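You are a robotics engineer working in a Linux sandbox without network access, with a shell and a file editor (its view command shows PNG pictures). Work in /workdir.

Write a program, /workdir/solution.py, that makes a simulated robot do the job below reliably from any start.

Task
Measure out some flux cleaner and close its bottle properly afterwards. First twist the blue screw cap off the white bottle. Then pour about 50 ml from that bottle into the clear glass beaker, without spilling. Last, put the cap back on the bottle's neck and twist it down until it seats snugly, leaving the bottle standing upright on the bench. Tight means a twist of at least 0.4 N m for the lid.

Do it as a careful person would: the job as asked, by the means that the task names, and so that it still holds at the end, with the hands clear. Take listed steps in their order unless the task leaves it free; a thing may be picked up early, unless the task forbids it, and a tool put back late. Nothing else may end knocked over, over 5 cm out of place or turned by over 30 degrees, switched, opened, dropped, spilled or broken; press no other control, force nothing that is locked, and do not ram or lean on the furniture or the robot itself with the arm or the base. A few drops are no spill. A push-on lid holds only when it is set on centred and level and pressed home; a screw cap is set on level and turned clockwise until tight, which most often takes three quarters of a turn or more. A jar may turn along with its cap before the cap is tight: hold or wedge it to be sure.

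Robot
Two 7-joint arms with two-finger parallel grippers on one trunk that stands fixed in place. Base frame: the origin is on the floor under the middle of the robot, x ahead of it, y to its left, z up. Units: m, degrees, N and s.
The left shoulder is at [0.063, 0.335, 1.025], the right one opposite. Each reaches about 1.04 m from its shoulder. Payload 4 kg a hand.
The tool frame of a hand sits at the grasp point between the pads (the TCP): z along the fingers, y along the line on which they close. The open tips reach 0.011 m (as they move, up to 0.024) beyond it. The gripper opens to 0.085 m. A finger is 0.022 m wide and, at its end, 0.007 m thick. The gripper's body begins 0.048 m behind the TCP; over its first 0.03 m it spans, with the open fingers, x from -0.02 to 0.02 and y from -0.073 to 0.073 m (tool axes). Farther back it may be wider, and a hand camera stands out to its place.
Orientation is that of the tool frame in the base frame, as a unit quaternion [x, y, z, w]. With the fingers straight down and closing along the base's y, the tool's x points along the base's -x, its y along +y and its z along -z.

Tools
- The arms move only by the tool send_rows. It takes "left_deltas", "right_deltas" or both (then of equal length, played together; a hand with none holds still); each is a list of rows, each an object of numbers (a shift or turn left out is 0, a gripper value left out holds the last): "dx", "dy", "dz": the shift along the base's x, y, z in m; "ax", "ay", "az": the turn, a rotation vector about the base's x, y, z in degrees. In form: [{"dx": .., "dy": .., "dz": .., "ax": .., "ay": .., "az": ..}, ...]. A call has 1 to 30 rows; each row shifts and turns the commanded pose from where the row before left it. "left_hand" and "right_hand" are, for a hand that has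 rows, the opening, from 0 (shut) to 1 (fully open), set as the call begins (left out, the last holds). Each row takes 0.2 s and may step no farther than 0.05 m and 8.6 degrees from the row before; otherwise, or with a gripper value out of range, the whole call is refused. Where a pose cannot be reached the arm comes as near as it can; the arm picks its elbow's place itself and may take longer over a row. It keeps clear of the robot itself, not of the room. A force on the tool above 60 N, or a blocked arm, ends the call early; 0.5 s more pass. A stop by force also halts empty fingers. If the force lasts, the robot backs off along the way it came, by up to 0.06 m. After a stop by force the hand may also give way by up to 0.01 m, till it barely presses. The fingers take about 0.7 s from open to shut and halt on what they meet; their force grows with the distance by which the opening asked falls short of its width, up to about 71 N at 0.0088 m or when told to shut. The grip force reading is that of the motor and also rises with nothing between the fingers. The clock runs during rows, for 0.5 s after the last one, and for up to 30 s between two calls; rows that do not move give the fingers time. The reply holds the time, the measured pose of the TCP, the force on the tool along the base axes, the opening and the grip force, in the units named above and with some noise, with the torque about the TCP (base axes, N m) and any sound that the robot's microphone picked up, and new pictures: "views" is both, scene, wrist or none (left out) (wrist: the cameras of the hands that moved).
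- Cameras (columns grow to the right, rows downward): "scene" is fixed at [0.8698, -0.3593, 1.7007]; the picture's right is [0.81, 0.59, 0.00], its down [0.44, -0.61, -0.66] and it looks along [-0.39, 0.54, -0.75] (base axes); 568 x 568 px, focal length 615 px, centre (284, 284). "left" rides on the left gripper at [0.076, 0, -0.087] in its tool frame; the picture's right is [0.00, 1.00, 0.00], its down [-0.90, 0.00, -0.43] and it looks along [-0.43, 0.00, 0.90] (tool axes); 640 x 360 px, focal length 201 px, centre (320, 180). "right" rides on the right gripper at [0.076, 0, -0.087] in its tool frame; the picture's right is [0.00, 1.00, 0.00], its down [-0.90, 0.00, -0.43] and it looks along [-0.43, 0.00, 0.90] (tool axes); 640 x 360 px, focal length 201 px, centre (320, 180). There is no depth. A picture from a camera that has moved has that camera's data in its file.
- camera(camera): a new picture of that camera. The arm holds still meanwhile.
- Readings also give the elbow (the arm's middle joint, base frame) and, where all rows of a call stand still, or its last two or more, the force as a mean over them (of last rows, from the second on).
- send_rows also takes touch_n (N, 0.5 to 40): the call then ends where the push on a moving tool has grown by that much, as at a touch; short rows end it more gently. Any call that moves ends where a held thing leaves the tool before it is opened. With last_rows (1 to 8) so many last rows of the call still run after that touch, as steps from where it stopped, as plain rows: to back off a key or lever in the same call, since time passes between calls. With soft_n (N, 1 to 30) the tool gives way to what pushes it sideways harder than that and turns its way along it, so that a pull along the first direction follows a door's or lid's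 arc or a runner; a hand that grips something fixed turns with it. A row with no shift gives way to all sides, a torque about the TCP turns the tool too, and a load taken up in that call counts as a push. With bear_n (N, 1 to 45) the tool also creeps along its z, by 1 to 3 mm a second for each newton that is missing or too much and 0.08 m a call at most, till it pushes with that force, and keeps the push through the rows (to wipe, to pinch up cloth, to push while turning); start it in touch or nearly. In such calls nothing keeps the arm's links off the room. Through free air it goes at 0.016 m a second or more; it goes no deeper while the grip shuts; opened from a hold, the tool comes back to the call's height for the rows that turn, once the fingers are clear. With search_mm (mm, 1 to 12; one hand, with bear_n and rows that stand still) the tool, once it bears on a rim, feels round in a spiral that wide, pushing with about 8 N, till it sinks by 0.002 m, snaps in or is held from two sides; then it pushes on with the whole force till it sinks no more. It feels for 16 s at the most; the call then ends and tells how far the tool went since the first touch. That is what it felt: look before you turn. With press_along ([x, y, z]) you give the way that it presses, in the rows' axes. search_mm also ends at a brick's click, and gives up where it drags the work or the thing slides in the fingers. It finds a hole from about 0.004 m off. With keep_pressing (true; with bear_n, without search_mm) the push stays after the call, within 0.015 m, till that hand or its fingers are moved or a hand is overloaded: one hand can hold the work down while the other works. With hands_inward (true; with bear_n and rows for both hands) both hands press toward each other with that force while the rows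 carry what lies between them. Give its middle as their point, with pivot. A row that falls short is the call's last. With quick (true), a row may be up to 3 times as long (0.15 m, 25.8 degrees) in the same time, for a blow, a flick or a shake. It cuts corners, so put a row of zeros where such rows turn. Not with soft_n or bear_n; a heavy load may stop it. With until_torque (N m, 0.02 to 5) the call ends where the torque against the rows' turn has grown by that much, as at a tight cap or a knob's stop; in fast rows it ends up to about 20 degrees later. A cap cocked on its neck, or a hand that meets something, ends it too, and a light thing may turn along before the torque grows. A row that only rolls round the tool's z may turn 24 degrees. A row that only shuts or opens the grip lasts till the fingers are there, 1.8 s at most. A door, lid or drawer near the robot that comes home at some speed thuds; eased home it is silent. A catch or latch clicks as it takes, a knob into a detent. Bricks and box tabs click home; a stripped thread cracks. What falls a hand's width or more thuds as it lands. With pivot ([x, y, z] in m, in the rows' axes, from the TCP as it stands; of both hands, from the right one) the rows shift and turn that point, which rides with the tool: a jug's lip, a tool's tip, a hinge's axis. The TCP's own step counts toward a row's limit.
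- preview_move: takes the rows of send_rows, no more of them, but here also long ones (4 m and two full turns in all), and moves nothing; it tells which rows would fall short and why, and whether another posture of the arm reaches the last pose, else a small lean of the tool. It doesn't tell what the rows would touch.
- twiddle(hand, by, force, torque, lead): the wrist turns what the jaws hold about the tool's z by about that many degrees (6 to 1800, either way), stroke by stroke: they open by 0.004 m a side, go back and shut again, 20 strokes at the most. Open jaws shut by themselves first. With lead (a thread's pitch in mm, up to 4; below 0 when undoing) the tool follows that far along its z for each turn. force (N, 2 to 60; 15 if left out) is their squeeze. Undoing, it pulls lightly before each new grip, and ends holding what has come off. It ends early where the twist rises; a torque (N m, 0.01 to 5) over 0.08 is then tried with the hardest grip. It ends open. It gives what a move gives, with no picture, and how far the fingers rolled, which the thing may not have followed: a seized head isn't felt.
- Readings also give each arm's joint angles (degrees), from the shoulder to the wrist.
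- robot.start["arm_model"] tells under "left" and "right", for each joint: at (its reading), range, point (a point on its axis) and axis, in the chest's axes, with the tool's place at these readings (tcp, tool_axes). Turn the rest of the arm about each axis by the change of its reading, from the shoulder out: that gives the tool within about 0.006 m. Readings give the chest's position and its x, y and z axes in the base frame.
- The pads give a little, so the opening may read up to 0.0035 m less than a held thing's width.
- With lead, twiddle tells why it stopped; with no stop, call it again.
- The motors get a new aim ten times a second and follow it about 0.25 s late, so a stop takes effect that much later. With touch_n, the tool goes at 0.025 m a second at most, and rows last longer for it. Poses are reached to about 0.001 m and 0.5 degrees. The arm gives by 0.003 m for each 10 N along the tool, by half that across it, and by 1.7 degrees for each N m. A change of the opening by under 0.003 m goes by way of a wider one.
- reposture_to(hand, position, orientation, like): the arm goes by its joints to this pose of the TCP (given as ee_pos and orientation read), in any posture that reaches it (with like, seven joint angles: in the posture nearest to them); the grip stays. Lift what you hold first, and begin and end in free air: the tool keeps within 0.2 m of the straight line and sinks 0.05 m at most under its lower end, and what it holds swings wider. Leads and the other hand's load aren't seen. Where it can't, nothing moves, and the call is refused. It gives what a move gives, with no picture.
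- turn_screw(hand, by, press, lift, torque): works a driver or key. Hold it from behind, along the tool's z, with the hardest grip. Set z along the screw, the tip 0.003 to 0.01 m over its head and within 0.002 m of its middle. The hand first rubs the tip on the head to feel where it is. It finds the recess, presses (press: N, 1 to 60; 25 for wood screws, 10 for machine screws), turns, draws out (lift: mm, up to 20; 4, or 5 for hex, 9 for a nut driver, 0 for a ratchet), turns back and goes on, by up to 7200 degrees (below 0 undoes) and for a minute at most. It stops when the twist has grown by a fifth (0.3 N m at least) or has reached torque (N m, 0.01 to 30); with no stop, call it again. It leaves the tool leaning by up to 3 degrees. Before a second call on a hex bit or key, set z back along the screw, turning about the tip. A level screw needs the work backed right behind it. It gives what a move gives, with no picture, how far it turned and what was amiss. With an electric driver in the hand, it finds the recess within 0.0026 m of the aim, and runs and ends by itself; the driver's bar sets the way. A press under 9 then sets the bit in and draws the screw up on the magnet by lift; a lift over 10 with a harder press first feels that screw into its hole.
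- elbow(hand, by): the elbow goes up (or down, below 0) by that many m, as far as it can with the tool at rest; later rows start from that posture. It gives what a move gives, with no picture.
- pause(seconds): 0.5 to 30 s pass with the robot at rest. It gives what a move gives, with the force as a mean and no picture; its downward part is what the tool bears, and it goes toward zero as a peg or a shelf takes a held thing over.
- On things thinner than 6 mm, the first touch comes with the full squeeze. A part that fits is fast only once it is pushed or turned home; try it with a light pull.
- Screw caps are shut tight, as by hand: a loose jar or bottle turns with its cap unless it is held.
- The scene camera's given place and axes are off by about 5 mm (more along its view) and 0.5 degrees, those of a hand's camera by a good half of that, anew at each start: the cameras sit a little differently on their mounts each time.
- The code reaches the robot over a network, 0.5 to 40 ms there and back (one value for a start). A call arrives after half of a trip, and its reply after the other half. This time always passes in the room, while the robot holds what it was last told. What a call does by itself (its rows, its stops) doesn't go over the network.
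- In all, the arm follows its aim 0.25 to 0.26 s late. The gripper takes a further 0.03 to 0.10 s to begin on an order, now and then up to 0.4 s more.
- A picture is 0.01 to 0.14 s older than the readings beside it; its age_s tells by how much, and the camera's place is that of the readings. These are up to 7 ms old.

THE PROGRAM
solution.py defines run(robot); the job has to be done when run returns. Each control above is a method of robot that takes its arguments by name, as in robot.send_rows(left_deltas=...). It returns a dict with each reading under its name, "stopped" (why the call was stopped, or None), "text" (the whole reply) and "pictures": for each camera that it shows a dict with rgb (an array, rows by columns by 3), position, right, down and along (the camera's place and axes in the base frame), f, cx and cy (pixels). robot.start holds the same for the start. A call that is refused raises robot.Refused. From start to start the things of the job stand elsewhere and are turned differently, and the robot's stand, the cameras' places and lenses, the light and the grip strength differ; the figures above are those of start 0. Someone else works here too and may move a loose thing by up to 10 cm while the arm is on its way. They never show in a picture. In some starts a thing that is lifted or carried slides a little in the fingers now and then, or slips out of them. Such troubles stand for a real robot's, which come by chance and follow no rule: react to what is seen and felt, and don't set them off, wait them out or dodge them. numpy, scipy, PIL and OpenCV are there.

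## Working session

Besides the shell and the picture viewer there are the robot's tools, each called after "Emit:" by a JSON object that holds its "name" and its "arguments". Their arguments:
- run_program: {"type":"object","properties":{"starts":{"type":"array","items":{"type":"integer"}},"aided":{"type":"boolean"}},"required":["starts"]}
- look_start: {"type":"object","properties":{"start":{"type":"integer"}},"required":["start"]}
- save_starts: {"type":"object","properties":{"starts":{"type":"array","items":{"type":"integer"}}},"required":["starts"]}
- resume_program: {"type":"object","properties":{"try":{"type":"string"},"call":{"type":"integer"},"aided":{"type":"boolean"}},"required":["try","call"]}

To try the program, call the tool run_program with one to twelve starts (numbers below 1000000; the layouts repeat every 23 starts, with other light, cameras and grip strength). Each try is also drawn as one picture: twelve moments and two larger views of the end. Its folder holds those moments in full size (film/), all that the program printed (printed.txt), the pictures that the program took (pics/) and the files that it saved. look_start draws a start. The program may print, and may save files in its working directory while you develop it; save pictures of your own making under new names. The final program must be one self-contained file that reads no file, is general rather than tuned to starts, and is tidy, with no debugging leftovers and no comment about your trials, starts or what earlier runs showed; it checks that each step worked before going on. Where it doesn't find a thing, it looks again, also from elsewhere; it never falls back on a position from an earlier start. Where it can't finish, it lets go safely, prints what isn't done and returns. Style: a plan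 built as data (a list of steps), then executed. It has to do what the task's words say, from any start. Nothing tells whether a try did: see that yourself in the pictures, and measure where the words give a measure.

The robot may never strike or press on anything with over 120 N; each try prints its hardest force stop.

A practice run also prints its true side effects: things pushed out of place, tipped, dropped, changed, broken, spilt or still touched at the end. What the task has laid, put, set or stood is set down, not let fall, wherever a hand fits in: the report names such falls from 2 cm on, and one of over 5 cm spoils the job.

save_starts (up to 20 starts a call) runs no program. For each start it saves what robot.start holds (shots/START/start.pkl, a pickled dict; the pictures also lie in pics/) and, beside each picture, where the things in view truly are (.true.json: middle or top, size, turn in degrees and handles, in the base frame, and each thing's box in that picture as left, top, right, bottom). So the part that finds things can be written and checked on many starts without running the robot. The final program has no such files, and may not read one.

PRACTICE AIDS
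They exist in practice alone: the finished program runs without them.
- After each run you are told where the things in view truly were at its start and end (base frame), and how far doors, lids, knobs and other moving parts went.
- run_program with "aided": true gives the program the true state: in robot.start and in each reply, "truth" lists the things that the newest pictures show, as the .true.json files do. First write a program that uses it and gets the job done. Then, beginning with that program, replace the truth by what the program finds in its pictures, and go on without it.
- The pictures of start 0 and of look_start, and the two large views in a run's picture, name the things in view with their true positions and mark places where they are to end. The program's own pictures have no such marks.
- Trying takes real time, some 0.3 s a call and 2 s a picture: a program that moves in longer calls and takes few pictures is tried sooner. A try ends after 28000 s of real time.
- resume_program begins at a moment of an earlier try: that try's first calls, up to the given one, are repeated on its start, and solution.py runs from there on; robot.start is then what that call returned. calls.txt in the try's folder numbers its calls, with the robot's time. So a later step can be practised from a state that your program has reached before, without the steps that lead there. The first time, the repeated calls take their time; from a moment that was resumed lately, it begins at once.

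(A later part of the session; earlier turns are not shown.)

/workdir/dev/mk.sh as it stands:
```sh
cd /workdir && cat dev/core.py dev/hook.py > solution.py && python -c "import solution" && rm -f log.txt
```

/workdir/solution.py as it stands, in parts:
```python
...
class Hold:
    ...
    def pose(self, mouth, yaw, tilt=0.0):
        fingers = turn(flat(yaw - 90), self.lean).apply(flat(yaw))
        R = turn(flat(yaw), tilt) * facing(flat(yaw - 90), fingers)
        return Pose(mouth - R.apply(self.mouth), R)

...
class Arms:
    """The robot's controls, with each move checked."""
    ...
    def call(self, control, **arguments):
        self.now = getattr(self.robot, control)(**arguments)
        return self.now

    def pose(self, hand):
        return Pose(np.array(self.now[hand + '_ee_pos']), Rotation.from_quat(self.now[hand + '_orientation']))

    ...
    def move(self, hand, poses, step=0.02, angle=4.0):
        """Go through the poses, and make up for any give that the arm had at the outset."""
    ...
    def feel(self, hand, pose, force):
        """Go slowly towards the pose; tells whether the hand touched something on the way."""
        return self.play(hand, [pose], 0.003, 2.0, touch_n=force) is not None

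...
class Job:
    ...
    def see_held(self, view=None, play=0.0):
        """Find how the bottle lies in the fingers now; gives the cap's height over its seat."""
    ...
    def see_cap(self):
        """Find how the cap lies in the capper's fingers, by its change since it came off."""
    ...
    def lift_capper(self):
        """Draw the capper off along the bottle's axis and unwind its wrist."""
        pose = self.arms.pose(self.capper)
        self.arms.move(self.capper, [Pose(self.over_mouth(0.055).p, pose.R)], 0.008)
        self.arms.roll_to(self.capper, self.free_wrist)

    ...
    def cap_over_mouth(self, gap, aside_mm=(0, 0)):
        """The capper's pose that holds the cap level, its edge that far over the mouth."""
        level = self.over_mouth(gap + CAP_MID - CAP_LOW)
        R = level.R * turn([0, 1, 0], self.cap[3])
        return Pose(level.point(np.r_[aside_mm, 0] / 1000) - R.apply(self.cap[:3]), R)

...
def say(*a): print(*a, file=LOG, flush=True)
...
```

Emit:
{"name": "run_program", "arguments": {"starts": [6,2,4,1,3], "aided": true}}

```text
start 6: the program ran to its end; ended at 356 s after 193 calls; force stops 0; side effects: none; picture: runs/012_start6/film.png
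truly, at the start (base frame, m): flux cleaner bottle middle [0.814, 0.093, 0.984], turned -80.0 degrees; lab beaker middle [0.831, -0.052, 0.947], turned -133.0 degrees; steel parts dish middle [0.683, -0.17, 0.921], turned -90.0 degrees
truly, at the end (base frame, m): flux cleaner bottle middle [0.815, 0.093, 0.984], turned -81.0 degrees; lab beaker middle [0.831, -0.052, 0.947], turned -133.0 degrees; lid middle [0.815, 0.093, 1.063], turned 10.0 degrees; flux cleaner spray bottle trigger middle [0.983, 0.241, 1.08], turned to -0.0 degrees (shut 0.0, open 20.0); flux cleaner spray bottle middle [0.983, 0.21, 1.012], turned -90.0 degrees; steel parts dish middle [0.683, -0.17, 0.921], turned -90.0 degrees; ink pad middle [0.94, 0.4, 0.908], turned -90.0 degrees; marker pen middle [0.72, -0.4, 0.909], turned -70.0 degrees
truly, parts that move: flux cleaner spray bottle trigger turns from 0 (shut) to 20 (open) degrees: -0 at the start, -0 to -0 on the way, -0 at the end; left side bench drawer slides from 0 (shut) to 415 (open) mm: 0 at the start, 0 to 0 on the way, 0 at the end
Done: about 50 ml poured, cap tight, bottle standing.

start 2: the program ran to its end; ended at 378 s after 189 calls; force stops 0; side effects: none; picture: runs/012_start2/film.png
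truly, at the start (base frame, m): flux cleaner bottle middle [0.763, 0.131, 0.984], turned -114.0 degrees; lab beaker middle [0.779, -0.07, 0.947], turned -132.0 degrees
truly, at the end (base frame, m): flux cleaner bottle middle [0.761, 0.131, 0.984], turned -101.0 degrees; lab beaker middle [0.779, -0.07, 0.947], turned -132.0 degrees; lid middle [0.761, 0.131, 1.063], turned -7.0 degrees; lot card middle [0.71, 0.27, 0.9], turned -93.0 degrees; flux cleaner spray bottle trigger middle [1.031, 0.141, 1.08], turned to -0.0 degrees (shut 0.0, open 20.0); flux cleaner spray bottle middle [1.031, 0.11, 1.012], turned -90.0 degrees; ink pad middle [0.94, 0.3, 0.908], turned -90.0 degrees; lot card middle [0.71, 0.43, 0.9], turned -88.0 degrees; steel parts dish middle [0.731, -0.27, 0.921], turned -90.0 degrees; rubber stamp middle [0.91, 0.43, 0.939], turned -90.0 degrees
truly, parts that move: flux cleaner spray bottle trigger turns from 0 (shut) to 20 (open) degrees: -0 at the start, -0 to -0 on the way, -0 at the end; parts scale tare button slides from 0 (shut) to 2 (open) mm: -0 at the start, -0 to -0 on the way, -0 at the end
Not done: pour 50 ml into the beaker (the beaker holds about 58 ml).

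start 4: the program ran to its end; ended at 454 s after 256 calls; force stops 0; side effects: none; picture: runs/012_start4/film.png
truly, at the start (base frame, m): flux cleaner bottle middle [0.632, 0.268, 0.984], turned -3.0 degrees; lab beaker middle [0.646, 0.058, 0.947], turned -52.0 degrees; lid middle [0.632, 0.268, 1.063], turned -3.0 degrees; steel parts dish middle [0.696, -0.22, 0.921], turned -90.0 degrees
truly, at the end (base frame, m): flux cleaner bottle middle [0.631, 0.268, 0.984], turned -3.0 degrees; lab beaker middle [0.646, 0.059, 0.947], turned -51.0 degrees; lid middle [0.631, 0.268, 1.064], turned 104.0 degrees; lot card middle [0.71, 0.32, 0.9], turned -93.0 degrees; lot card middle [0.71, 0.48, 0.9], turned -88.0 degrees; flux cleaner spray bottle trigger middle [0.996, 0.191, 1.08], turned to -0.0 degrees (shut 0.0, open 20.0); ink pad middle [0.94, 0.35, 0.908], turned -90.0 degrees; flux cleaner spray bottle middle [0.996, 0.16, 1.012], turned -90.0 degrees
truly, parts that move: flux cleaner spray bottle trigger turns from 0 (shut) to 20 (open) degrees: -0 at the start, -0 to -0 on the way, -0 at the end; left side bench drawer slides from 0 (shut) to 415 (open) mm: 0 at the start, 0 to 0 on the way, 0 at the end; parts scale tare button slides from 0 (shut) to 2 (open) mm: -0 at the start, -0 to -0 on the way, -0 at the end
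Not done: pour 50 ml into the beaker (the beaker holds about 67 ml).

start 1: the program ran to its end; ended at 342 s after 177 calls; force stops 0; side effects: none; picture: runs/012_start1/film.png
truly, at the start (base frame, m): flux cleaner bottle middle [0.724, -0.019, 0.984], turned 13.0 degrees; lab beaker middle [0.928, -0.022, 0.947], turned -125.0 degrees; lot card middle [0.56, 0.27, 0.9], turned -93.0 degrees; lid middle [0.724, -0.019, 1.063], turned 13.0 degrees
truly, at the end (base frame, m): flux cleaner bottle middle [0.722, -0.02, 0.984], turned 10.0 degrees; lab beaker middle [0.928, -0.022, 0.947], turned -125.0 degrees; lid middle [0.722, -0.02, 1.063], turned 109.0 degrees; steel parts dish middle [0.737, -0.27, 0.921], turned -90.0 degrees; lot card middle [0.56, 0.43, 0.9], turned -88.0 degrees; lot card middle [0.56, 0.27, 0.9], turned -93.0 degrees; parts scale tare button middle [0.524, 0.615, 0.919], slid to -0.0 (shut 0.0, open 0.002); flux cleaner spray bottle trigger middle [1.037, 0.141, 1.08], turned to -0.0 degrees (shut 0.0, open 20.0); ink pad middle [0.79, 0.3, 0.908], turned -90.0 degrees; flux cleaner spray bottle middle [1.037, 0.11, 1.012], turned -90.0 degrees
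truly, parts that move: flux cleaner spray bottle trigger turns from 0 (shut) to 20 (open) degrees: -0 at the start, -0 to -0 on the way, -0 at the end; parts scale tare button slides from 0 (shut) to 2 (open) mm: -0 at the start, -0 to -0 on the way, -0 at the end
Done: about 57 ml poured, cap tight, bottle standing.

start 3: the program ran to its end; ended at 397 s after 191 calls; force stops 0; side effects: none; picture: runs/012_start3/film.png
truly, at the start (base frame, m): flux cleaner bottle middle [0.757, -0.09, 0.984], turned -96.0 degrees; lab beaker middle [0.954, -0.223, 0.947], turned 36.0 degrees
truly, at the end (base frame, m): flux cleaner bottle middle [0.758, -0.09, 0.984], turned -86.0 degrees; lab beaker middle [0.954, -0.223, 0.947], turned 36.0 degrees; lid middle [0.758, -0.09, 1.063], turned -29.0 degrees; steel parts dish middle [0.731, -0.27, 0.921], turned -90.0 degrees; flux cleaner spray bottle trigger middle [1.031, 0.141, 1.08], turned to -0.0 degrees (shut 0.0, open 20.0); flux cleaner spray bottle middle [1.031, 0.11, 1.012], turned -90.0 degrees
truly, parts that move: right side bench drawer slides from 0 (shut) to 415 (open) mm: 0 at the start, 0 to 0 on the way, 0 at the end; flux cleaner spray bottle trigger turns from 0 (shut) to 20 (open) degrees: -0 at the start, -0 to -0 on the way, -0 at the end; left side bench drawer slides from 0 (shut) to 415 (open) mm: 0 at the start, 0 to 0 on the way, 0 at the end; parts scale tare button slides from 0 (shut) to 2 (open) mm: -0 at the start, -0 to -0 on the way, -0 at the end
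Done: about 52 ml poured, cap tight, bottle standing.
```

```bash
cd /workdir && for k in 6 2 4 1 3; do echo == $k; grep -E "SWEEP|milli|TROUBLE|IN HAND|MOVED|cap_sunk|twiddle|pour pause|dose pause|see_beaker|heard" runs/012_start$k/log.txt | sed 's/stopped in row.*//' | cut -c1-250; done
```

```text
== 6
27 37.9 take_bottle send_rows  flux IN HAND [-3.9 -0.  -1.9] tilt 0;  
44 108.8 take_cap_off/twist twiddle  lid IN HAND [ 0.4 -0.2 14.7] tilt 21; it has come off its thread and is still held ['fingers rolled: -391.0', 'strokes: 4']
    60 see_beaker True err [-0.8   0.16] z 0.0 q 0.58
    63 see_beaker True err [-1.29 -0.04] z 0.3 q 0.58
64 156.3 pour pause  force [0.04, 0.03, -2.42]  
70 171.6 pour/dose pause  force [0.01, -0.06, -2.28]  
    75 millilitres 20.1556284951144 tilt 82.64 rim 0.58/0.59 peak 0.52
82 194.6 pour/dose pause  force [0.0, -0.07, -1.96]  
    87 millilitres 50.02445468321993 tilt 84.56 rim 0.56/0.59 peak 0.49
SWEEP -2.5,0.0:0.4 -2.0,0.0:4.8 -1.5,0.0:0.6 -1.0,0.0:3.8 -0.5,0.0:3.8 0.0,0.0:6.1 0.5,0.0:0.3 1.0,0.0:0.6 1.5,0.0:0.5 2.0,0.0:0.4 2.5,0.0:0.5 0.0,-2.0:0.7 0.0,-1.5:4.2 0.0,-1.0:3.6 0.0,-0.5:0.6 0.0,0.5:4.1 0.0,1.0:4.1 0.0,1.5:5.4 0.0,2.0:0.5
    154 cap_sunk 0.4 true lid-bottle [11.72  0.86 -5.13]
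    156 cap_sunk 0.2 true lid-bottle [12.25 -0.13 -5.56]
    159 cap_sunk 0.7 true lid-bottle [12.28  1.   -2.25]
    161 cap_sunk 0.5 true lid-bottle [12.82 -1.12 -5.86]
    163 cap_sunk 9.9 true lid-bottle [ 3.28 -0.52 -1.06]
170 315.4 tighten/twist twiddle  the twist at the wrist rose to the torque asked for ['fingers rolled: 251.0', 'strokes: 3']
== 2
24 37.5 take_bottle send_rows  flux IN HAND [-4.8 -0.  -1.8] tilt 0;  
42 82.3 take_cap_off/twist twiddle  lid IN HAND [-0.1  0.3 16.7] tilt 21; it has come off its thread and is still held ['fingers rolled: -301.0', 'strokes: 3']
53 107.8 go_to_beaker/carry send_rows  flux IN HAND [-10.7   0.1  -2.6] tilt 3;  
    56 see_beaker True err [-2.05 -1.83] z -1.0 q 0.61
    59 see_beaker True err [-1.42 -1.49] z -0.8 q 0.59
60 138.2 pour pause  force [0.06, -0.01, -2.48]  
67 154.2 pour/dose pause  force [-0.06, -0.14, -2.34]  
    72 millilitres 20.63184816247967 tilt 82.64 rim 0.59/0.58 peak 0.53
78 176.6 pour/dose pause  force [0.02, 0.06, -2.19]  
80 180.2 pour/dose pause  flux IN HAND [-12.7  -0.5  -4.3] tilt 72;  
    84 millilitres 39.00694596429864 tilt 84.53 rim 0.59/0.58 peak 0.47
89 191.3 pour/dose send_rows  flux IN HAND [-13.8  -0.   -7.5] tilt 85;  
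90 199.9 pour/dose pause  force [0.02, -0.02, -1.86]  
    95 millilitres 58.45979496507832 tilt 85.24 rim 0.57/0.58 peak 0.41
!!! TROUBLE 95 Trouble ('the beaker holds about 58 ml',) ['pour'] [26.0, -14.5, 12.6, 93.0, 28.5, 64.4, 143.5] [27.0, 37.9, 9.3, 116.2, -17.6, -54.2, 63.8]
96 212.7 present/carry send_rows  flux IN HAND [-17.3   0.3  -8.3] tilt 3;  
102 225.0 recap/bring_capper send_rows  lid IN HAND [ 0.1 -0.4 13.1] tilt 22;  
SWEEP -2.5,0.0:-1.1 -2.0,0.0:-1.2 -1.5,0.0:2.8 -1.0,0.0:-1.2 -0.5,0.0:4.4 0.0,0.0:3.8 0.5,0.0:5.3 1.0,0.0:-1.4 1.5,0.0:-1.1 2.0,0.0:-1.3 2.5,0.0:-1.3 0.0,-2.0:-1.4 0.0,-1.5:4.2 0.0,-1.0:-1.5 0.0,-0.5:3.5 0.0,0.5:3.6 0.0,1.0:-1.4 0.0,1.5:8.0 0.0,2.0:-
    162 cap_sunk 7.3 true lid-bottle [ 2.63  0.37 -0.66]
168 345.3 tighten/twist twiddle  the twist at the wrist rose to the torque asked for ['fingers rolled: 237.0', 'strokes: 6']
== 4
23 36.1 take_bottle send_rows  flux IN HAND [-4.   0.2 -1.5] tilt 0;  
39 77.7 take_cap_off/twist twiddle  flux IN HAND [-8.2 -0.2 -2.1] tilt 22; lid IN HAND [ 1.8  0.  17.5] tilt 22; it has come off its thread and is still held ['fingers rolled: -281.0', 'strokes: 3']
42 87.3 take_cap_off/lift_capper send_rows  lid IN HAND [ 2.1  0.3 14.4] tilt 21;  
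50 101.8 go_to_beaker/carry send_rows  flux IN HAND [-14.9  -0.1  -2.8] tilt 3;  
52 107.3 pour/go_to_beaker send_rows  flux IN HAND [-20.   -0.1  -7. ] tilt 60;  
    54 see_beaker True err [ 0.25 -1.9 ] z 0.6 q 0.67
    57 see_beaker True err [-0.14 -1.78] z 0.6 q 0.61
58 132.4 pour pause  force [0.0, 0.02, -2.47]  
64 147.7 pour/dose pause  force [0.08, -0.01, -2.28]  
    69 millilitres 22.414874350381883 tilt 82.64 rim 0.57/0.60 peak 0.58
75 170.3 pour/dose pause  force [0.0, -0.02, -2.1]  
    80 millilitres 44.22339415007383 tilt 84.42 rim 0.54/0.60 peak 0.52
86 193.0 pour/dose pause  force [-0.17, 0.05, -1.89]  
    91 millilitres 66.66792350412841 tilt 84.79 rim 0.50/0.60 peak 0.39
!!! TROUBLE 91 Trouble ('the beaker holds about 67 ml',) ['pour'] [-46.8, -17.0, -32.1, 91.6, -4.5, 59.3, 173.1] [33.7, 33.8, -4.5, 125.2, -25.2, -61.8, 72.6]
SWEEP -2.5,0.0:5.4 -2.0,0.0:1.4 -1.5,0.0:1.4 -1.0,0.0:1.3 -0.5,0.0:1.3 0.0,0.0:1.1 0.5,0.0:1.0 1.0,0.0:1.0 1.5,0.0:1.1 2.0,0.0:1.2 2.5,0.0:1.3 0.0,-2.0:1.4 0.0,-1.5:1.0 0.0,-1.0:1.2 0.0,-0.5:1.5 0.0,0.5:0.8 0.0,1.0:1.5 0.0,1.5:1.2 0.0,2.0:1.3
    157 cap_sunk 1.1 true lid-bottle [11.99  0.04 -6.82]
158 277.1 recap/set_cap_on send_rows  lid IN HAND [ 2.2  0.1 11.8] tilt 22;  
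    159 cap_sunk 3.6 true lid-bottle [11.37 -1.39 -6.24]
    161 cap_sunk 3.6 true lid-bottle [11.94  1.54 -4.65]
    163 cap_sunk 3.9 true lid-bottle [10.61  1.01 -8.46]
    165 cap_sunk 4.2 true lid-bottle [12.1   0.55 -4.72]
    168 cap_sunk 3.6 true lid-bottle [10.87 -0.17 -5.71]
    170 cap_sunk 3.9 true lid-bottle [12.05  0.49 -4.83]
    172 cap_sunk 4.0 true lid-bottle [11.02  1.46 -6.52]
    174 cap_sunk 3.5 true lid-bottle [11.77 -1.35 -4.32]
    186 cap_sunk 1.3 true lid-bottle [11.39  0.81 -6.04]
    188 cap_sunk 1.6 true lid-bottle [10.3   1.73 -7.83]
    190 cap_sunk 1.3 true lid-bottle [12.01  0.24 -4.57]
    192 cap_sunk 1.3 true lid-bottle [10.59 -0.29 -8.35]
    194 cap_sunk 1.6 true lid-bottle [11.85 -0.03 -4.98]
    196 cap_sunk 1.7 true lid-bottle [11.4  -0.38 -6.43]
    198 cap_sunk 1.2 true lid-bottle [12.15  1.75 -5.44]
    200 cap_sunk 1.5 true lid-bottle [10.63  1.58 -6.25]
    202 cap_sunk 1.3 true lid-bottle [11.81 -0.97 -5.89]
    213 cap_sunk 0.1 true lid-bottle [12.06 -0.26 -4.12]
    215 cap_sunk 0.0 true lid-bottle [11.57  0.19 -4.87]
    217 cap_sunk 8.9 true lid-bottle [ 4.36 -0.36 -0.28]
223 370.6 tighten/twist twiddle  the twist at the wrist rose to the torque asked for ['fingers rolled: 2.0', 'strokes: 2']
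233 419.0 tighten/twist twiddle  the twist at the wrist rose to the torque asked for ['fingers rolled: 198.0', 'strokes: 4']
== 1
25 37.0 take_bottle send_rows  flux IN HAND [-3.5  0.1 -0.2] tilt 0;  
42 81.0 take_cap_off/twist twiddle  lid IN HAND [-0.2  0.  17.1] tilt 22; it has come off its thread and is still held ['fingers rolled: -301.0', 'strokes: 3']
    56 see_beaker True err [-2.3  -2.02] z -0.1 q 0.65
    59 see_beaker True err [-2.03 -1.72] z 0.0 q 0.67
60 136.2 pour pause  force [-0.05, -0.01, -2.41]  
66 151.4 pour/dose pause  force [0.11, -0.03, -2.32]  
    71 millilitres 23.495255288060907 tilt 82.64 rim 0.70/0.68 peak 0.57
77 173.9 pour/dose pause  force [-0.07, 0.07, -1.94]  
    82 millilitres 56.79794556221046 tilt 84.35 rim 0.72/0.68 peak 0.48
84 190.9 present/carry send_rows  flux IN HAND [-6.  -0.3 -1. ] tilt 2;  
SWEEP -2.5,0.0:-1.8 -2.0,0.0:-1.6 -1.5,0.0:1.9 -1.0,0.0:3.6 -0.5,0.0:5.1 0.0,0.0:4.0 0.5,0.0:8.3 1.0,0.0:-1.6 1.5,0.0:-1.7 2.0,0.0:-1.6 2.5,0.0:-1.5 0.0,-2.0:-1.3 0.0,-1.5:-1.5 0.0,-1.0:8.0 0.0,-0.5:2.9 0.0,0.5:-1.2 0.0,1.0:-1.7 0.0,1.5:-1.1 0.0,2.0:
    150 cap_sunk 8.2 true lid-bottle [ 3.68 -0.14 -1.06]
156 304.5 tighten/twist twiddle  the twist at the wrist rose to the torque asked for ['fingers rolled: 248.0', 'strokes: 4']
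164 323.2 put_bottle_down/carry send_rows  flux IN HAND [-11.9  -0.3  -1.3] tilt 2;  
== 3
23 35.9 take_bottle send_rows  flux IN HAND [-4.1 -0.2 -1. ] tilt 0;  
39 79.3 take_cap_off/twist twiddle  lid IN HAND [ 0.5 -0.6 16.5] tilt 22; it has come off its thread and is still held ['fingers rolled: -301.0', 'strokes: 3']
    54 see_beaker True err [ 0.68 -0.25] z 0.7 q 0.60
    57 see_beaker True err [0.6  0.12] z 0.6 q 0.51
58 138.2 pour pause  force [0.01, -0.01, -2.45]  
64 153.3 pour/dose pause  force [0.0, 0.04, -2.31]  
    69 millilitres 28.37366509798809 tilt 82.64 rim 0.45/0.46 peak 0.62
70 162.9 pour/dose send_rows  flux IN HAND [-6.7 -0.2 -3.1] tilt 72;  
75 176.4 pour/dose pause  force [0.09, 0.06, -2.19]  
    80 millilitres 47.35665247263299 tilt 84.03 rim 0.42/0.46 peak 0.53
86 199.7 pour/dose pause  force [0.06, -0.01, -2.03]  
    91 millilitres 52.05773304754852 tilt 84.20 rim 0.44/0.46 peak 0.53
92 212.7 present/carry send_rows  flux IN HAND [-9.6 -0.1 -4.8] tilt 2;  
93 220.0 present/carry send_rows  flux IN HAND [-15.2  -0.2  -5.8] tilt 4;  
SWEEP -2.5,0.0:-1.3 -2.0,0.0:3.0 -1.5,0.0:4.9 -1.0,0.0:4.5 -0.5,0.0:-0.3 0.0,0.0:-0.0 0.5,0.0:-0.2 1.0,0.0:-0.3 1.5,0.0:-0.2 2.0,0.0:-0.1 2.5,0.0:-0.3 0.0,-2.0:-0.2 0.0,-1.5:-0.3 0.0,-1.0:-0.0 0.0,-0.5:-0.2 0.0,0.5:-0.1 0.0,1.0:-0.2 0.0,1.5:-0.1 0.0,
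    160 cap_sunk 0.6 true lid-bottle [11.81 -0.67 -4.24]
    162 cap_sunk -0.0 true lid-bottle [11.84 -0.28 -6.91]
    164 cap_sunk 9.4 true lid-bottle [ 3.38  0.24 -0.84]
170 360.6 tighten/twist twiddle  the twist at the wrist rose to the torque asked for ['fingers rolled: 298.0', 'strokes: 6']
```

```bash
cd /workdir && sh dev/mk.sh && cat >> solution.py <<'E'
_play = Arms.play
def play(s, hand, poses, *a, **k):
    r = _play(s, hand, poses, *a, **k)
    st = [fr.name for fr in traceback.extract_stack()]
    P, W = s.pose(hand), poses[-1]
    if 'dose' in st or 'sweep' in st:
        say('   play', SPY.n, 'dose' if 'dose' in st else 'cap', 'res', W.R.inv().apply(P.p - W.p) * 1000, np.degrees((W.R.inv() * P.R).as_rotvec()), 'tilt %.2f' % np.degrees(np.arccos(s.pose(SPY.job.holder).R.apply(SPY.job.hold.axis)[2])), bool(r))
    return r
Arms.play = play
_set = Job.set_cap_on
def sweep(s):
    arms, hand = s.arms, s.capper
    s.see_cap(); arms.move(hand, [s.cap_over_mouth(0.026)], 0.008); s.see_held(); s.see_cap()
    def where():
        Z = s.cap_over_mouth(0); return Z.R.inv().apply(arms.pose(hand).p - Z.p) * 1000
    say('CAP', s.cap * [1000, 1000, 1000, 1])
    for aside in [(x, 0) for x in np.arange(-3.5, 2.1, 0.5)]:
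        arms.move(hand, [s.cap_over_mouth(0.005, aside)], 0.004)
        a = where()
        arms.feel(hand, s.cap_over_mouth(-0.004, aside), 4.0)
        say('PROBE', aside[0], a, where())
        arms.call('pause', seconds=0.5); say('      later', where(), arms.now[hand + '_ft_force'], arms.now[hand + '_ft_torque'])
    s.lift_capper()
    return _set(s)
Job.set_cap_on = sweep
E
```

```text
(no output)
```

Emit:
{"name": "run_program", "arguments": {"starts": [6,4], "aided": true}}

```text
start 6: the program ran to its end; ended at 345 s after 185 calls; force stops 0; side effects: none; picture: runs/013_start6/film.png
truly, at the start (base frame, m): flux cleaner bottle middle [0.814, 0.093, 0.984], turned -80.0 degrees; lab beaker middle [0.831, -0.052, 0.947], turned -133.0 degrees; steel parts dish middle [0.683, -0.17, 0.921], turned -90.0 degrees
truly, at the end (base frame, m): flux cleaner bottle middle [0.812, 0.095, 0.984], turned -82.0 degrees; lab beaker middle [0.831, -0.052, 0.947], turned -133.0 degrees; lid middle [0.812, 0.095, 1.063], turned 15.0 degrees; flux cleaner spray bottle trigger middle [0.983, 0.241, 1.08], turned to -0.0 degrees (shut 0.0, open 20.0); flux cleaner spray bottle middle [0.983, 0.21, 1.012], turned -90.0 degrees; steel parts dish middle [0.683, -0.17, 0.921], turned -90.0 degrees; ink pad middle [0.94, 0.4, 0.908], turned -90.0 degrees; marker pen middle [0.72, -0.4, 0.909], turned -70.0 degrees
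truly, parts that move: flux cleaner spray bottle trigger turns from 0 (shut) to 20 (open) degrees: -0 at the start, -0 to -0 on the way, -0 at the end; left side bench drawer slides from 0 (shut) to 415 (open) mm: 0 at the start, 0 to 0 on the way, 0 at the end
Done: about 48 ml poured, cap tight, bottle standing.

start 4: the program ran to its end; ended at 394 s after 219 calls; force stops 0; side effects: none; picture: runs/013_start4/film.png
truly, at the start (base frame, m): flux cleaner bottle middle [0.632, 0.268, 0.984], turned -3.0 degrees; lab beaker middle [0.646, 0.058, 0.947], turned -52.0 degrees; lid middle [0.632, 0.268, 1.063], turned -3.0 degrees; steel parts dish middle [0.696, -0.22, 0.921], turned -90.0 degrees
truly, at the end (base frame, m): flux cleaner bottle middle [0.63, 0.266, 0.984], turned -4.0 degrees; lab beaker middle [0.646, 0.058, 0.947], turned -52.0 degrees; lid middle [0.63, 0.266, 1.063], turned 84.0 degrees; lot card middle [0.71, 0.32, 0.9], turned -93.0 degrees; lot card middle [0.71, 0.48, 0.9], turned -88.0 degrees; flux cleaner spray bottle trigger middle [0.996, 0.191, 1.08], turned to -0.0 degrees (shut 0.0, open 20.0); ink pad middle [0.94, 0.35, 0.908], turned -90.0 degrees; flux cleaner spray bottle middle [0.996, 0.16, 1.012], turned -90.0 degrees
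truly, parts that move: flux cleaner spray bottle trigger turns from 0 (shut) to 20 (open) degrees: -0 at the start, -0 to -0 on the way, -0 at the end; left side bench drawer slides from 0 (shut) to 415 (open) mm: 0 at the start, 0 to 0 on the way, 0 at the end; parts scale tare button slides from 0 (shut) to 2 (open) mm: -0 at the start, -0 to -0 on the way, -0 at the end
Done: about 49 ml poured, cap tight, bottle standing.
```

```bash
cd /workdir; for k in 6 4; do echo == $k; grep -E "play|PROBE|later|CAP|fit_cap|milli|TROUBLE|IN HAND" runs/013_start$k/log.txt | sed 's/stopped in row.*//' | cut -c1-150; done
```

```text
== 6
27 37.6 take_bottle send_rows  flux IN HAND [-3.8  0.6 -0.9] tilt 0;  
44 108.2 take_cap_off/twist twiddle  lid IN HAND [-0.5 -0.5 15.1] tilt 22; it has come off its thread and is still held ['fingers rolled: -391.0', 'st
    51 fit_cap [-0.47 -0.02 13.87 -0.8 ] q 0.39 err [ 0.15  0.3  -0.77] tilt 21.6 vs 22
   play 63 dose res [ 0.64  1.66 -3.2 ] [-0.18 -0.32  0.17] tilt 72.13 False
   play 64 dose res [-0.95 -0.49  1.09] [ 0.06  0.3  -0.06] tilt 71.96 False
   play 67 dose res [-0.1  -0.15  1.21] [ 0.3  -0.14 -0.1 ] tilt 77.60 False
   play 68 dose res [-0.25 -0.23  0.72] [-0.12 -0.22 -0.13] tilt 82.49 False
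   play 70 dose res [ 0.47 -0.03  0.14] [-0.17 -0.02  0.4 ] tilt 72.35 False
    74 millilitres 20.758365073684413 tilt 82.64 rim 0.58/0.55 peak 0.52
   play 75 dose res [ 0.62  0.75 -0.57] [-0.25 -0.31  0.11] tilt 72.06 False
   play 78 dose res [-1.36 -0.04  0.23] [-0.15  0.22  0.14] tilt 79.63 False
   play 79 dose res [-1.23 -1.39 -0.57] [ 0.33 -0.19  0.  ] tilt 84.59 False
   play 81 dose res [0.82 0.52 0.04] [-0.26  0.1  -0.12] tilt 71.83 False
    85 millilitres 47.56010556873044 tilt 84.52 rim 0.58/0.55 peak 0.49
    96 fit_cap [-0.46 -0.04 13.86 -0.91] q 0.39 err [-0.18  0.15 -1.38] tilt 22.1 vs 22
   play 97 cap res [-0.02  1.43 -0.17] [-0.   -0.03  0.27] tilt 22.08 False
    101 fit_cap [-0.34 -0.1  13.77 -0.96] q 0.39 err [-0.08 -0.78 -1.08] tilt 22.1 vs 22
CAP [ 0.  0. 15.  0.]
   play 102 cap res [ 0.94  0.56 -1.59] [-0.34 -0.09 -0.39] tilt 22.08 False
   play 103 cap res [-0.24  0.49 -1.77] [-0.    0.13  0.27] tilt 22.12 False
PROBE -3.5 [-2.56  0.52 -6.5 ] [-3.8   0.36 -0.22]
      later [-3.98  0.38 -0.14] [-1.6, -0.5, 4.0] [0.03, 0.08, 0.03]
   play 105 cap res [ 1.44 -0.17  1.94] [ 0.42 -0.15  0.18] tilt 22.12 False
   play 106 cap res [-0.38  0.6  -0.56] [-0.27 -0.15  0.13] tilt 22.12 False
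   play 107 cap res [ 0.13 -0.62 -1.38] [ 0.21 -0.09 -0.15] tilt 22.12 False
PROBE -3.0 [-3.55  0.39 -3.66] [-3.62 -0.36 -0.4 ]
      later [-3.46 -0.43 -0.16] [-0.7, -2.0, 4.9] [0.06, 0.03, 0.01]
   play 109 cap res [-0.89 -0.01  2.41] [ 0.28  0.07 -0.23] tilt 22.12 False
   play 110 cap res [0.5  0.34 0.93] [-0.39 -0.03  0.23] tilt 22.12 False
   play 111 cap res [-0.26 -0.91 -1.71] [ 0.16  0.08 -0.22] tilt 22.17 False
PROBE -2.5 [-1.53  0.24 -1.45] [-2.24 -0.49 -0.17]
      later [-2.42 -0.4  -0.13] [-0.7, -0.6, 3.1] [0.05, 0.03, 0.01]
   play 113 cap res [-0.47  0.4   3.14] [ 0.22  0.01 -0.05] tilt 22.09 False
   play 114 cap res [ 0.05 -0.23 -0.35] [ 0.11  0.09 -0.14] tilt 22.20 False
   play 115 cap res [-1.03 -0.43 -1.9 ] [ 0.03 -0.19  0.21] tilt 22.00 False
PROBE -2.0 [-1.8  -0.61 -4.13] [-2.75 -0.7  -0.24]
      later [-2.79 -0.56 -0.31] [-2.7, -0.9, 3.7] [0.02, 0.07, 0.03]
   play 117 cap res [ 1.   -0.37  2.18] [-0.14 -0.27  0.14] tilt 22.08 False
   play 118 cap res [-0.58 -0.22  0.62] [ 0.14  0.26 -0.02] tilt 22.17 False
   play 119 cap res [ 0.41  0.8  -2.02] [-0.11 -0.03 -0.26] tilt 22.12 False
PROBE -1.5 [-2.33  0.44 -2.06] [-1.27  0.71 -0.07]
      later [-1.04  0.69 -0.12] [-0.5, -1.3, 2.8] [0.02, 0.03, 0.02]
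   play 121 cap res [ 0.23 -0.64  1.53] [-0.01 -0.19  0.23] tilt 22.12 False
   play 122 cap res [-0.3   0.28 -1.23] [-0.21  0.14 -0.15] tilt 22.06 False
PROBE -1.0 [-0.71 -1.01 -1.1 ] [-1.15  0.41 -0.36]
      later [-1.13  0.69 -0.23] [-0.6, -0.7, 3.6] [0.04, 0.05, 0.04]
   play 124 cap res [ 0.55 -0.44  2.59] [-0.06  0.07 -0.24] tilt 22.09 False
   play 125 cap res [-0.08 -0.14 -2.15] [-0.01 -0.19  0.23] tilt 22.08 False
   play 126 cap res [0.5  0.01 0.2 ] [-0.09 -0.23  0.26] tilt 22.08 False
PROBE -0.5 [-0.42 -0.29 -5.85] [ 0.05 -0.22  4.54]
      later [-0.03 -0.2   4.33] [0.5, -0.5, 0.1] [0.0, 0.01, 0.0]
   play 128 cap res [-0.26 -0.37  0.2 ] [ 0.31  0.29 -0.12] tilt 22.08 False
   play 129 cap res [-0.24  0.89  1.31] [ 0.02  0.04 -0.11] tilt 22.03 False
PROBE 0.0 [-0.26 -0.37 -4.8 ] [-0.01  0.4   5.26]
      later [0.11 0.32 5.26] [-1.7, 0.4, -0.3] [0.03, 0.01, 0.01]
   play 131 cap res [ 0.18  0.28 -0.21] [-0.24 -0.12 -0.15] tilt 22.14 False
   play 132 cap res [-0.3  -0.8  -1.03] [ 0.03 -0.18  0.29] tilt 22.08 False
PROBE 0.5 [ 0.26  0.92 -5.18] [ 0.22 -0.97  2.94]
      later [ 0.18 -1.06  2.8 ] [0.1, 0.7, 0.0] [0.0, -0.04, -0.01]
   play 134 cap res [-0.15  0.92  1.48] [ 0.31  0.29 -0.12] tilt 22.20 False
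   play 135 cap res [ 0.44 -0.57 -0.87] [ 0.09 -0.01 -0.18] tilt 22.17 False
PROBE 1.0 [ 0.74  1.01 -3.35] [ 1.41 -0.39  2.9 ]
      later [ 1.52 -0.45  2.96] [0.1, 0.7, -0.2] [-0.01, 0.01, 0.01]
   play 137 cap res [ 0.51  0.65 -0.12] [-0.55  0.05 -0.05] tilt 22.03 False
   play 138 cap res [-0.88  0.57  0.58] [ 0.09 -0.15  0.26] tilt 22.08 False
PROBE 1.5 [ 2.19 -0.   -5.47] [0.53 0.88 4.99]
      later [0.49 0.9  4.56] [-0.5, -0.1, 0.4] [-0.03, 0.02, -0.03]
   play 140 cap res [ 0.46 -1.1   0.02] [ 0.04  0.05 -0.16] tilt 22.08 False
   play 141 cap res [-0.97  0.79 -1.1 ] [ 0.04  0.05 -0.16] tilt 21.85 False
PROBE 2.0 [ 2.46 -1.1  -4.98] [ 1.82 -0.63  0.15]
      later [ 0.81 -0.12  9.78] [0.3, 1.0, -2.9] [-0.19, -0.01, -0.09]
   play 143 cap res [ 0.37  0.21 -3.22] [-0.17 -0.05  0.05] tilt 22.08 False
   play 144 cap res [ 1.15 -0.18  0.51] [0.23 0.39 0.08] tilt 22.14 False
   play 145 cap res [-0.28 -0.12  0.49] [ 0.  -0.   0.1] tilt 22.08 False
    147 fit_cap [-0.46 -0.04 13.85 -0.83] q 0.39 err [-0.43 -0.29 -1.31] tilt 21.7 vs 22
   play 148 cap res [ 0.12 -0.21 -0.11] [ 0.   -0.29  0.25] tilt 22.08 False
    152 fit_cap [-0.19 -0.09 13.48 -1.33] q 0.39 err [ 0.64 -0.4  -1.55] tilt 22.2 vs 22
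   play 153 cap res [-0.3   0.11  1.55] [-0.31  0.01 -0.27] tilt 22.08 False
   play 154 cap res [ -0.52   1.15 -10.87] [ 0.31 -0.07 -0.34] tilt 22.09 True
   play 155 cap res [ 0.08 -0.25  1.2 ] [0.13 0.13 0.08] tilt 21.98 False
   play 156 cap res [-0.12 -0.59 -7.4 ] [0.04 0.06 0.29] tilt 21.98 True
== 4
25 36.4 take_bottle send_rows  flux IN HAND [-4.7  0.3 -1.4] tilt 0;  
43 78.8 take_cap_off/twist twiddle  lid IN HAND [-0.6 -0.2 15.6] tilt 21; it has come off its thread and is still held ['fingers rolled: -281.0', 'str
    51 fit_cap [-1.81  0.03 15.1  -2.45] q 0.34 err [-0.49 -0.17 -0.28] tilt 23.1 vs 22
53 98.6 go_to_beaker/carry send_rows  flux IN HAND [-12.  -0.  -2.] tilt 4;  
62 135.3 pour/dose send_rows  flux IN HAND [-15.7   0.2  -4.8] tilt 72;  
   play 62 dose res [ 1.42 -0.1  -1.07] [-0.08  0.02  0.01] tilt 72.01 False
   play 65 dose res [-0.52 -0.54  0.89] [0.25 0.04 0.04] tilt 77.52 False
   play 66 dose res [-0.36 -0.67  0.27] [-0.    0.12  0.13] tilt 82.51 False
   play 68 dose res [-0.31  1.04  0.67] [-0.36  0.09  0.09] tilt 72.03 False
    72 millilitres 22.707444647706854 tilt 82.64 rim 0.50/0.54 peak 0.57
   play 73 dose res [ 0.68 -0.01  1.68] [-0.04 -0.12  0.14] tilt 71.88 False
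   play 76 dose res [ 0.12 -0.47 -1.08] [-0.02 -0.12 -0.14] tilt 79.54 False
   play 77 dose res [ 0.29 -0.55 -0.03] [-0.15 -0.14 -0.02] tilt 84.46 False
   play 79 dose res [ 0.61 -0.04  0.1 ] [ 0.25  0.09 -0.08] tilt 71.99 False
    83 millilitres 47.24441285584208 tilt 84.40 rim 0.51/0.54 peak 0.44
   play 84 dose res [-0.9  -0.91  1.44] [-0.2   0.11 -0.13] tilt 72.19 False
   play 87 dose res [0.29 0.59 0.08] [0.15 0.11 0.27] tilt 79.28 False
   play 88 dose res [-0.21 -0.18  0.34] [-0.06  0.07 -0.08] tilt 84.67 False
   play 90 dose res [ 0.21 -0.27 -0.28] [-0.07 -0.06 -0.05] tilt 72.07 False
    95 millilitres 49.2706148621486 tilt 84.57 rim 0.53/0.54 peak 0.42
96 207.2 present/carry send_rows  flux IN HAND [-16.7   0.1  -7.2] tilt 1;  
    107 fit_cap [-1.82  0.26 15.3  -0.45] q 0.32 err [-2.03  0.11  0.64] tilt 22.5 vs 22
   play 108 cap res [ 0.5  -0.85 -0.07] [ 0.07 -0.31 -0.29] tilt 22.49 False
    112 fit_cap [-1.39  0.29 14.91 -1.23] q 0.32 err [-1.41  0.33 -0.38] tilt 22.6 vs 22
CAP [ 0.  0. 15.  0.]
   play 113 cap res [-1.24  0.25  0.31] [0.05 0.39 0.06] tilt 22.49 False
   play 114 cap res [ 0.95  0.57 -1.81] [-0.28 -0.26 -0.17] tilt 22.31 False
PROBE -3.5 [-4.74  0.25 -4.69] [-2.76  0.96  0.09]
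      later [-2.91  0.88  0.09] [-1.7, 1.2, 3.2] [-0.05, 0.01, -0.02]
   play 116 cap res [ 0.15 -0.21  1.97] [0.01 0.1  0.28] tilt 22.45 False
   play 117 cap res [ 0.09  0.28 -1.46] [ 0.32 -0.34 -0.09] tilt 22.36 False
PROBE -3.0 [-2.08 -0.63  0.09] [-3.18  0.85 -0.1 ]
      later [-3.34  0.66 -0.02] [-0.3, -0.6, 2.5] [0.03, 0.02, -0.01]
   play 119 cap res [-0.7   0.3   1.66] [-0.27  0.18  0.15] tilt 22.53 False
   play 120 cap res [ 0.04  0.08 -1.65] [ 0.36  0.03 -0.38] tilt 22.49 False
PROBE -2.5 [-3.07  0.63 -1.66] [-2.72  0.2  -0.15]
      later [-2.84  0.21 -0.01] [-1.5, 1.1, 3.2] [0.0, 0.04, -0.02]
   play 122 cap res [ 0.68 -0.49  1.37] [-0.42 -0.03  0.25] tilt 22.15 False
   play 123 cap res [ 0.26  0.4  -1.27] [ 0.09 -0.01 -0.13] tilt 22.06 False
PROBE -2.0 [-0.47 -0.21 -1.13] [-1.83  0.86  0.04]
      later [-2.08  0.69  0.35] [-2.4, 0.2, 2.6] [-0.04, 0.05, -0.05]
   play 125 cap res [ 0.24 -0.35  1.56] [ 0.18 -0.29  0.07] tilt 22.15 False
   play 126 cap res [ 0.25 -0.56 -1.09] [ 0.07 -0.18 -0.16] tilt 22.15 False
PROBE -1.5 [-1.54 -1.06 -1.43] [-1.54 -0.62  0.23]
      later [-1.51 -0.52  0.34] [-0.1, 0.3, 2.5] [-0.04, 0.0, 0.02]
   play 128 cap res [-1.24  0.44  1.82] [-0.05  0.2   0.32] tilt 22.15 False
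   play 129 cap res [ 0.36 -0.43 -0.96] [ 0.07 -0.08 -0.05] tilt 22.11 False
   play 130 cap res [-0.05 -0.22  0.32] [-0.35  0.01 -0.2 ] tilt 22.11 False
PROBE -1.0 [-0.42  0.12 -5.11] [-1.14 -0.14  4.39]
      later [-1.09 -0.13  4.17] [-0.4, 0.9, 0.3] [-0.02, -0.03, 0.0]
   play 132 cap res [-0.57 -0.45 -0.63] [ 0.3  -0.04  0.37] tilt 22.11 False
   play 133 cap res [0.36 1.62 1.62] [-0.05  0.2  -0.14] tilt 22.16 False
PROBE -0.5 [-1.02 -0.44 -5.85] [-0.12  1.39  5.8 ]
      later [0.   1.11 5.59] [-0.8, -0.8, -0.5] [0.0, -0.01, 0.01]
   play 135 cap res [ 0.02  0.15 -0.79] [-0.27 -0.18  0.02] tilt 22.11 False
   play 136 cap res [0.08 0.05 0.53] [ 0.07  0.25 -0.21] tilt 22.16 False
PROBE 0.0 [-0.01  0.21 -5.79] [ 0.14 -0.17  4.49]
      later [0.24 0.03 4.52] [-0.3, 0.1, -1.0] [-0.01, 0.04, 0.02]
   play 138 cap res [ 0.66 -0.32 -0.28] [-0.06 -0.32  0.04] tilt 22.11 False
   play 139 cap res [-0.42  0.53 -1.61] [ 0.18  0.06 -0.17] tilt 22.16 True
PROBE 0.5 [ 1.13 -0.3  -5.37] [ 0.79 -0.13  0.3 ]
      later [ 0.65 -0.06  0.32] [-0.5, 0.5, 0.2] [0.0, -0.02, 0.01]
   play 141 cap res [-0.27 -1.52 -0.89] [ 0.32 -0.04 -0.08] tilt 22.07 False
   play 142 cap res [-0.21 -0.07 -1.08] [ 0.09 -0.53  0.17] tilt 22.08 False
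PROBE 1.0 [ 1.01 -1.35 -6.28] [ 1.   -0.44  0.41]
      later [ 0.96 -0.28  0.45] [-2.0, 0.7, 4.4] [0.08, 0.02, 0.05]
   play 144 cap res [-0.34  0.03  2.52] [-0.29  0.12  0.03] tilt 22.24 False
   play 145 cap res [1.01 0.76 1.15] [-0.34  0.21  0.01] tilt 22.07 False
   play 146 cap res [-0.31 -0.05 -1.51] [0.04 0.15 0.01] tilt 21.99 False
PROBE 1.5 [ 2.2   1.08 -1.75] [ 1.55 -0.01  0.11]
      later [ 1.5  -0.17  0.3 ] [-1.7, -0.4, 2.2] [0.02, -0.01, -0.02]
   play 148 cap res [-0.15  0.41  2.37] [0.03 0.06 0.14] tilt 22.16 False
   play 149 cap res [ 0.26 -0.42  0.01] [0.03 0.06 0.14] tilt 22.11 False
   play 150 cap res [ 0.01 -0.21 -1.27] [-0.01  0.21  0.05] tilt 21.99 False
PROBE 2.0 [ 1.8  -0.46 -3.97] [ 2.8  -0.19  0.3 ]
      later [ 2.4  -0.28  0.13] [-1.7, -0.1, 5.4] [0.02, 0.05, -0.02]
   play 152 cap res [ 0.02 -0.13  2.07] [0.19 0.14 0.13] tilt 22.07 False
   play 153 cap res [-0.37  0.54  0.71] [ 0.14 -0.11 -0.34] tilt 22.07 False
   play 154 cap res [ 0.41 -1.02 -0.67] [-0.38 -0.13  0.15] tilt 22.07 False
    156 fit_cap [-1.49  0.28 14.83 -0.66] q 0.32 err [-1.23  0.03  0.04] tilt 22.0 vs 22
   play 157 cap res [-0.3  -0.16  0.36] [0.04 0.22 0.02] tilt 22.07 False
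    161 fit_cap [-1.11  0.27 14.59 -1.54] q 0.33 err [-1.12 -0.46 -0.56] tilt 22.3 vs 22
   play 162 cap res [0.09 0.69 0.24] [0.2  0.14 0.03] tilt 22.07 False
   play 163 cap res [  0.14  -0.31 -10.48] [0.2  0.14 0.03] tilt 21.91 True
   play 164 cap res [0.35 0.6  0.71] [-0.18 -0.1   0.04] tilt 21.86 False
   play 165 cap res [  0.     1.01 -10.14] [-0.13 -0.08 -0.05] tilt 21.74 True
   play 166 cap res [ 0.07 -0.48  0.19] [-0.37 -0.13 -0.21] tilt 21.66 False
   play 167 cap res [ -0.07  -0.59 -10.95] [ 0.09 -0.34 -0.11] tilt 21.60 True
   play 168 cap res [-0.15  0.48  0.56] [-0.08  0.64  0.04] tilt 21.70 False
   play 169 cap res [  0.37  -0.35 -11.23] [ 0.02 -0.25  0.53] tilt 21.66 True
   play 170 cap res [-0.22  0.84  1.  ] [ 0.27  0.02 -0.57] tilt 21.62 False
   play 171 cap res [ 0.22  0.33 -9.8 ] [-0.18  0.19 -0.02] tilt 21.66 True
   play 172 cap res [-0.16  0.23 -0.53] [ 0.21 -0.03  0.02] tilt 21.70 False
   play 173 cap res [ -0.58   0.58 -10.85] [ 0.08 -0.2  -0.06] tilt 21.40 True
   play 174 cap res [-0.37  0.25  1.19] [-0.12  0.17 -0.05] tilt 21.40 False
   play 175 cap res [  0.62  -0.89 -10.26] [-0.17 -0.   -0.12] tilt 21.40 True
   play 176 cap res [-0.49  0.44 -0.16] [-0.05  0.05 -0.19] tilt 21.31 False
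   play 177 cap res [ -0.03  -0.05 -10.2 ] [-0.14 -0.24  0.41] tilt 21.41 True
   play 178 cap res [ 0.24  0.31 -0.33] [ 0.04 -0.06 -0.08] tilt 21.37 False
   play 179 cap res [  0.4   -0.   -10.57] [ 0.08 -0.13 -0.12] tilt 21.32 True
   play 180 cap res [ 0.52  0.61 -0.47] [0. 0. 0.] tilt 21.24 False
   play 181 cap res [-0.92  0.67  0.59] [-0.15  0.14 -0.11] tilt 21.24 False
    183 fit_cap [-1.1   0.25 14.6  -1.29] q 0.34 err [-1.17  0.21 -0.85] tilt 21.4 vs 21
   play 184 cap res [-0.07 -1.04  0.59] [ 0.05 -0.01  0.47] tilt 21.24 False
    188 fit_cap [-0.97  0.29 14.46 -1.59] q 0.34 err [-0.77  0.14  0.13] tilt 21.4 vs 21
   play 189 cap res [ 0.72 -0.16 -0.51] [ 0.05 -0.11 -0.03] tilt 21.24 False
   play 190 cap res [-0.27  0.3  -1.36] [ 0.3   0.13 -0.23] tilt 21.38 False
```

```bash
cd /workdir && awk '$1>=156 || $2>=156' runs/013_start4/log.txt | grep -v -E "^   play|PROBE|later" | sed 's/the commanded pose.*//' | tail -50 | cut -c1-210
```

```text
    101 fit_held mouth [ 62.47   0.15 -36.45] lean -20.2 roll 0.1 lift 0.0 q 0.43 err [-0.19 -0.55 -0.1 ] gap 0.0648
    104 fit_held mouth [ 62.48   0.16 -36.46] lean -20.2 roll 0.1 lift 0.0 q 0.43 err [ 0.07 -0.3  -0.08] gap 0.0648
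    104 present [0.68 0.3  1.14]
    105 bring_capper [-21.3, 31.1, -39.0, 47.4, 11.9, 85.4, 111.0]
    107 fit_cap [-1.82  0.26 15.3  -0.45] q 0.32 err [-2.03  0.11  0.64] tilt 22.5 vs 22
    107 see_cap err [-0.21 -0.15  0.34] lean 0.0
    110 fit_held mouth [ 62.48   0.18 -36.54] lean -20.6 roll 0.1 lift 0.0 q 0.39 err [ 0.34 -0.26  0.31] gap 0.0648
    112 fit_cap [-1.39  0.29 14.91 -1.23] q 0.32 err [-1.41  0.33 -0.38] tilt 22.6 vs 22
    112 see_cap err [-0.02  0.04 -0.29] lean 0.0
CAP [ 0.  0. 15.  0.]
139 255.7 recap send_rows  stopped in row 4 (left hand): the force on the tool changed by as much as was asked; 
    156 fit_cap [-1.49  0.28 14.83 -0.66] q 0.32 err [-1.23  0.03  0.04] tilt 22.0 vs 22
    156 see_cap err [ 0.25 -0.24  0.21] lean 0.0
    159 fit_held mouth [ 62.47   0.15 -36.51] lean -20.5 roll 0.0 lift 0.0 q 0.39 err [-0.01 -0.12 -0.06] gap 0.0648
    161 fit_cap [-1.11  0.27 14.59 -1.54] q 0.33 err [-1.12 -0.46 -0.56] tilt 22.3 vs 22
    161 see_cap err [-0.01 -0.74 -0.15] lean 0.0
163 279.4 recap/set_cap_on send_rows  stopped in row 6 (left hand): the force on the tool changed by as much as was asked; 
    163 cap_sunk 0.1 true lid-bottle [11.76 -0.28 -4.89]
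165 281.9 recap/set_cap_on send_rows  stopped in row 5 (left hand): the force on the tool changed by as much as was asked; 
    165 cap_sunk 0.2 true lid-bottle [11.65 -0.56 -5.16]
167 284.6 recap/set_cap_on send_rows  stopped in row 6 (left hand): the force on the tool changed by as much as was asked; 
    167 cap_sunk -0.2 true lid-bottle [12.41 -0.06 -2.41]
169 287.2 recap/set_cap_on send_rows  stopped in row 6 (left hand): the force on the tool changed by as much as was asked; 
    169 cap_sunk -0.1 true lid-bottle [12.06  0.14 -6.18]
171 289.8 recap/set_cap_on send_rows  stopped in row 5 (left hand): the force on the tool changed by as much as was asked; 
    171 cap_sunk 0.2 true lid-bottle [13.74 -0.04 -2.04]
173 292.4 recap/set_cap_on send_rows  stopped in row 6 (left hand): the force on the tool changed by as much as was asked; 
    173 cap_sunk 0.2 true lid-bottle [12.08 -1.56 -4.53]
175 295.0 recap/set_cap_on send_rows  stopped in row 6 (left hand): the force on the tool changed by as much as was asked; 
    175 cap_sunk 0.0 true lid-bottle [12.11  1.7  -3.91]
177 297.7 recap/set_cap_on send_rows  stopped in row 6 (left hand): the force on the tool changed by as much as was asked; 
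    177 cap_sunk -0.0 true lid-bottle [12.   1.7 -4.2]
179 300.3 recap/set_cap_on send_rows  stopped in row 6 (left hand): the force on the tool changed by as much as was asked; 
    179 cap_sunk 0.2 true lid-bottle [12.37 -1.33 -3.42]
    183 fit_cap [-1.1   0.25 14.6  -1.29] q 0.34 err [-1.17  0.21 -0.85] tilt 21.4 vs 21
    183 see_cap err [-0.07 -0.04 -0.44] lean 0.0
    186 fit_held mouth [ 62.5    0.15 -36.55] lean -20.5 roll 0.1 lift 0.0 q 0.39 err [-0.02 -0.05  0.7 ] gap 0.0648
    188 fit_cap [-0.97  0.29 14.46 -1.59] q 0.34 err [-0.77  0.14  0.13] tilt 21.4 vs 21
    188 see_cap err [ 0.2  -0.15  0.68] lean 0.0
    190 cap_sunk 9.8 true lid-bottle [ 3.4   0.45 -0.97]
    193 fit_held mouth [ 62.36   0.12 -36.31] lean -20.2 roll 0.1 lift 3.0 q 0.31 err [0.26 0.15 0.21] gap 0.0648 truelift 3.7
196 360.4 tighten/twist twiddle  the twist at the wrist rose to the torque asked for ['fingers rolled: 258.0', 'strokes: 5']
    201 fit_held mouth [ 62.34   0.16 -36.41] lean -20.3 roll 0.1 lift -0.0 q 0.29 err [-0.11 -0.13  0.38] gap 0.0648 truelift 0.1
    207 fit_held mouth [ 62.13   0.2  -36.59] lean -21.7 roll 0.2 lift 0.0 q 0.30 err [ 0.61 -0.3   1.9 ] gap 0.0648
    210 fit_held mouth [ 62.07   0.48 -36.7 ] lean -21.9 roll 0.6 lift 0.0 q 0.32 err [ 0.9  -0.38  1.86] gap 0.0648
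213 383.9 put_bottle_down/let_bottle_go pause  force [-0.1, 0.1, -2.14]  
214 385.8 put_bottle_down/let_bottle_go send_rows  stopped in row 7 (right hand): the force on the tool changed by as much as was asked; 
215 388.4 put_bottle_down/let_bottle_go pause  force [0.36, 0.3, -0.14]  
    219 fit_standing err [-0.35 -0.33] q 0.30
END 394.3
```

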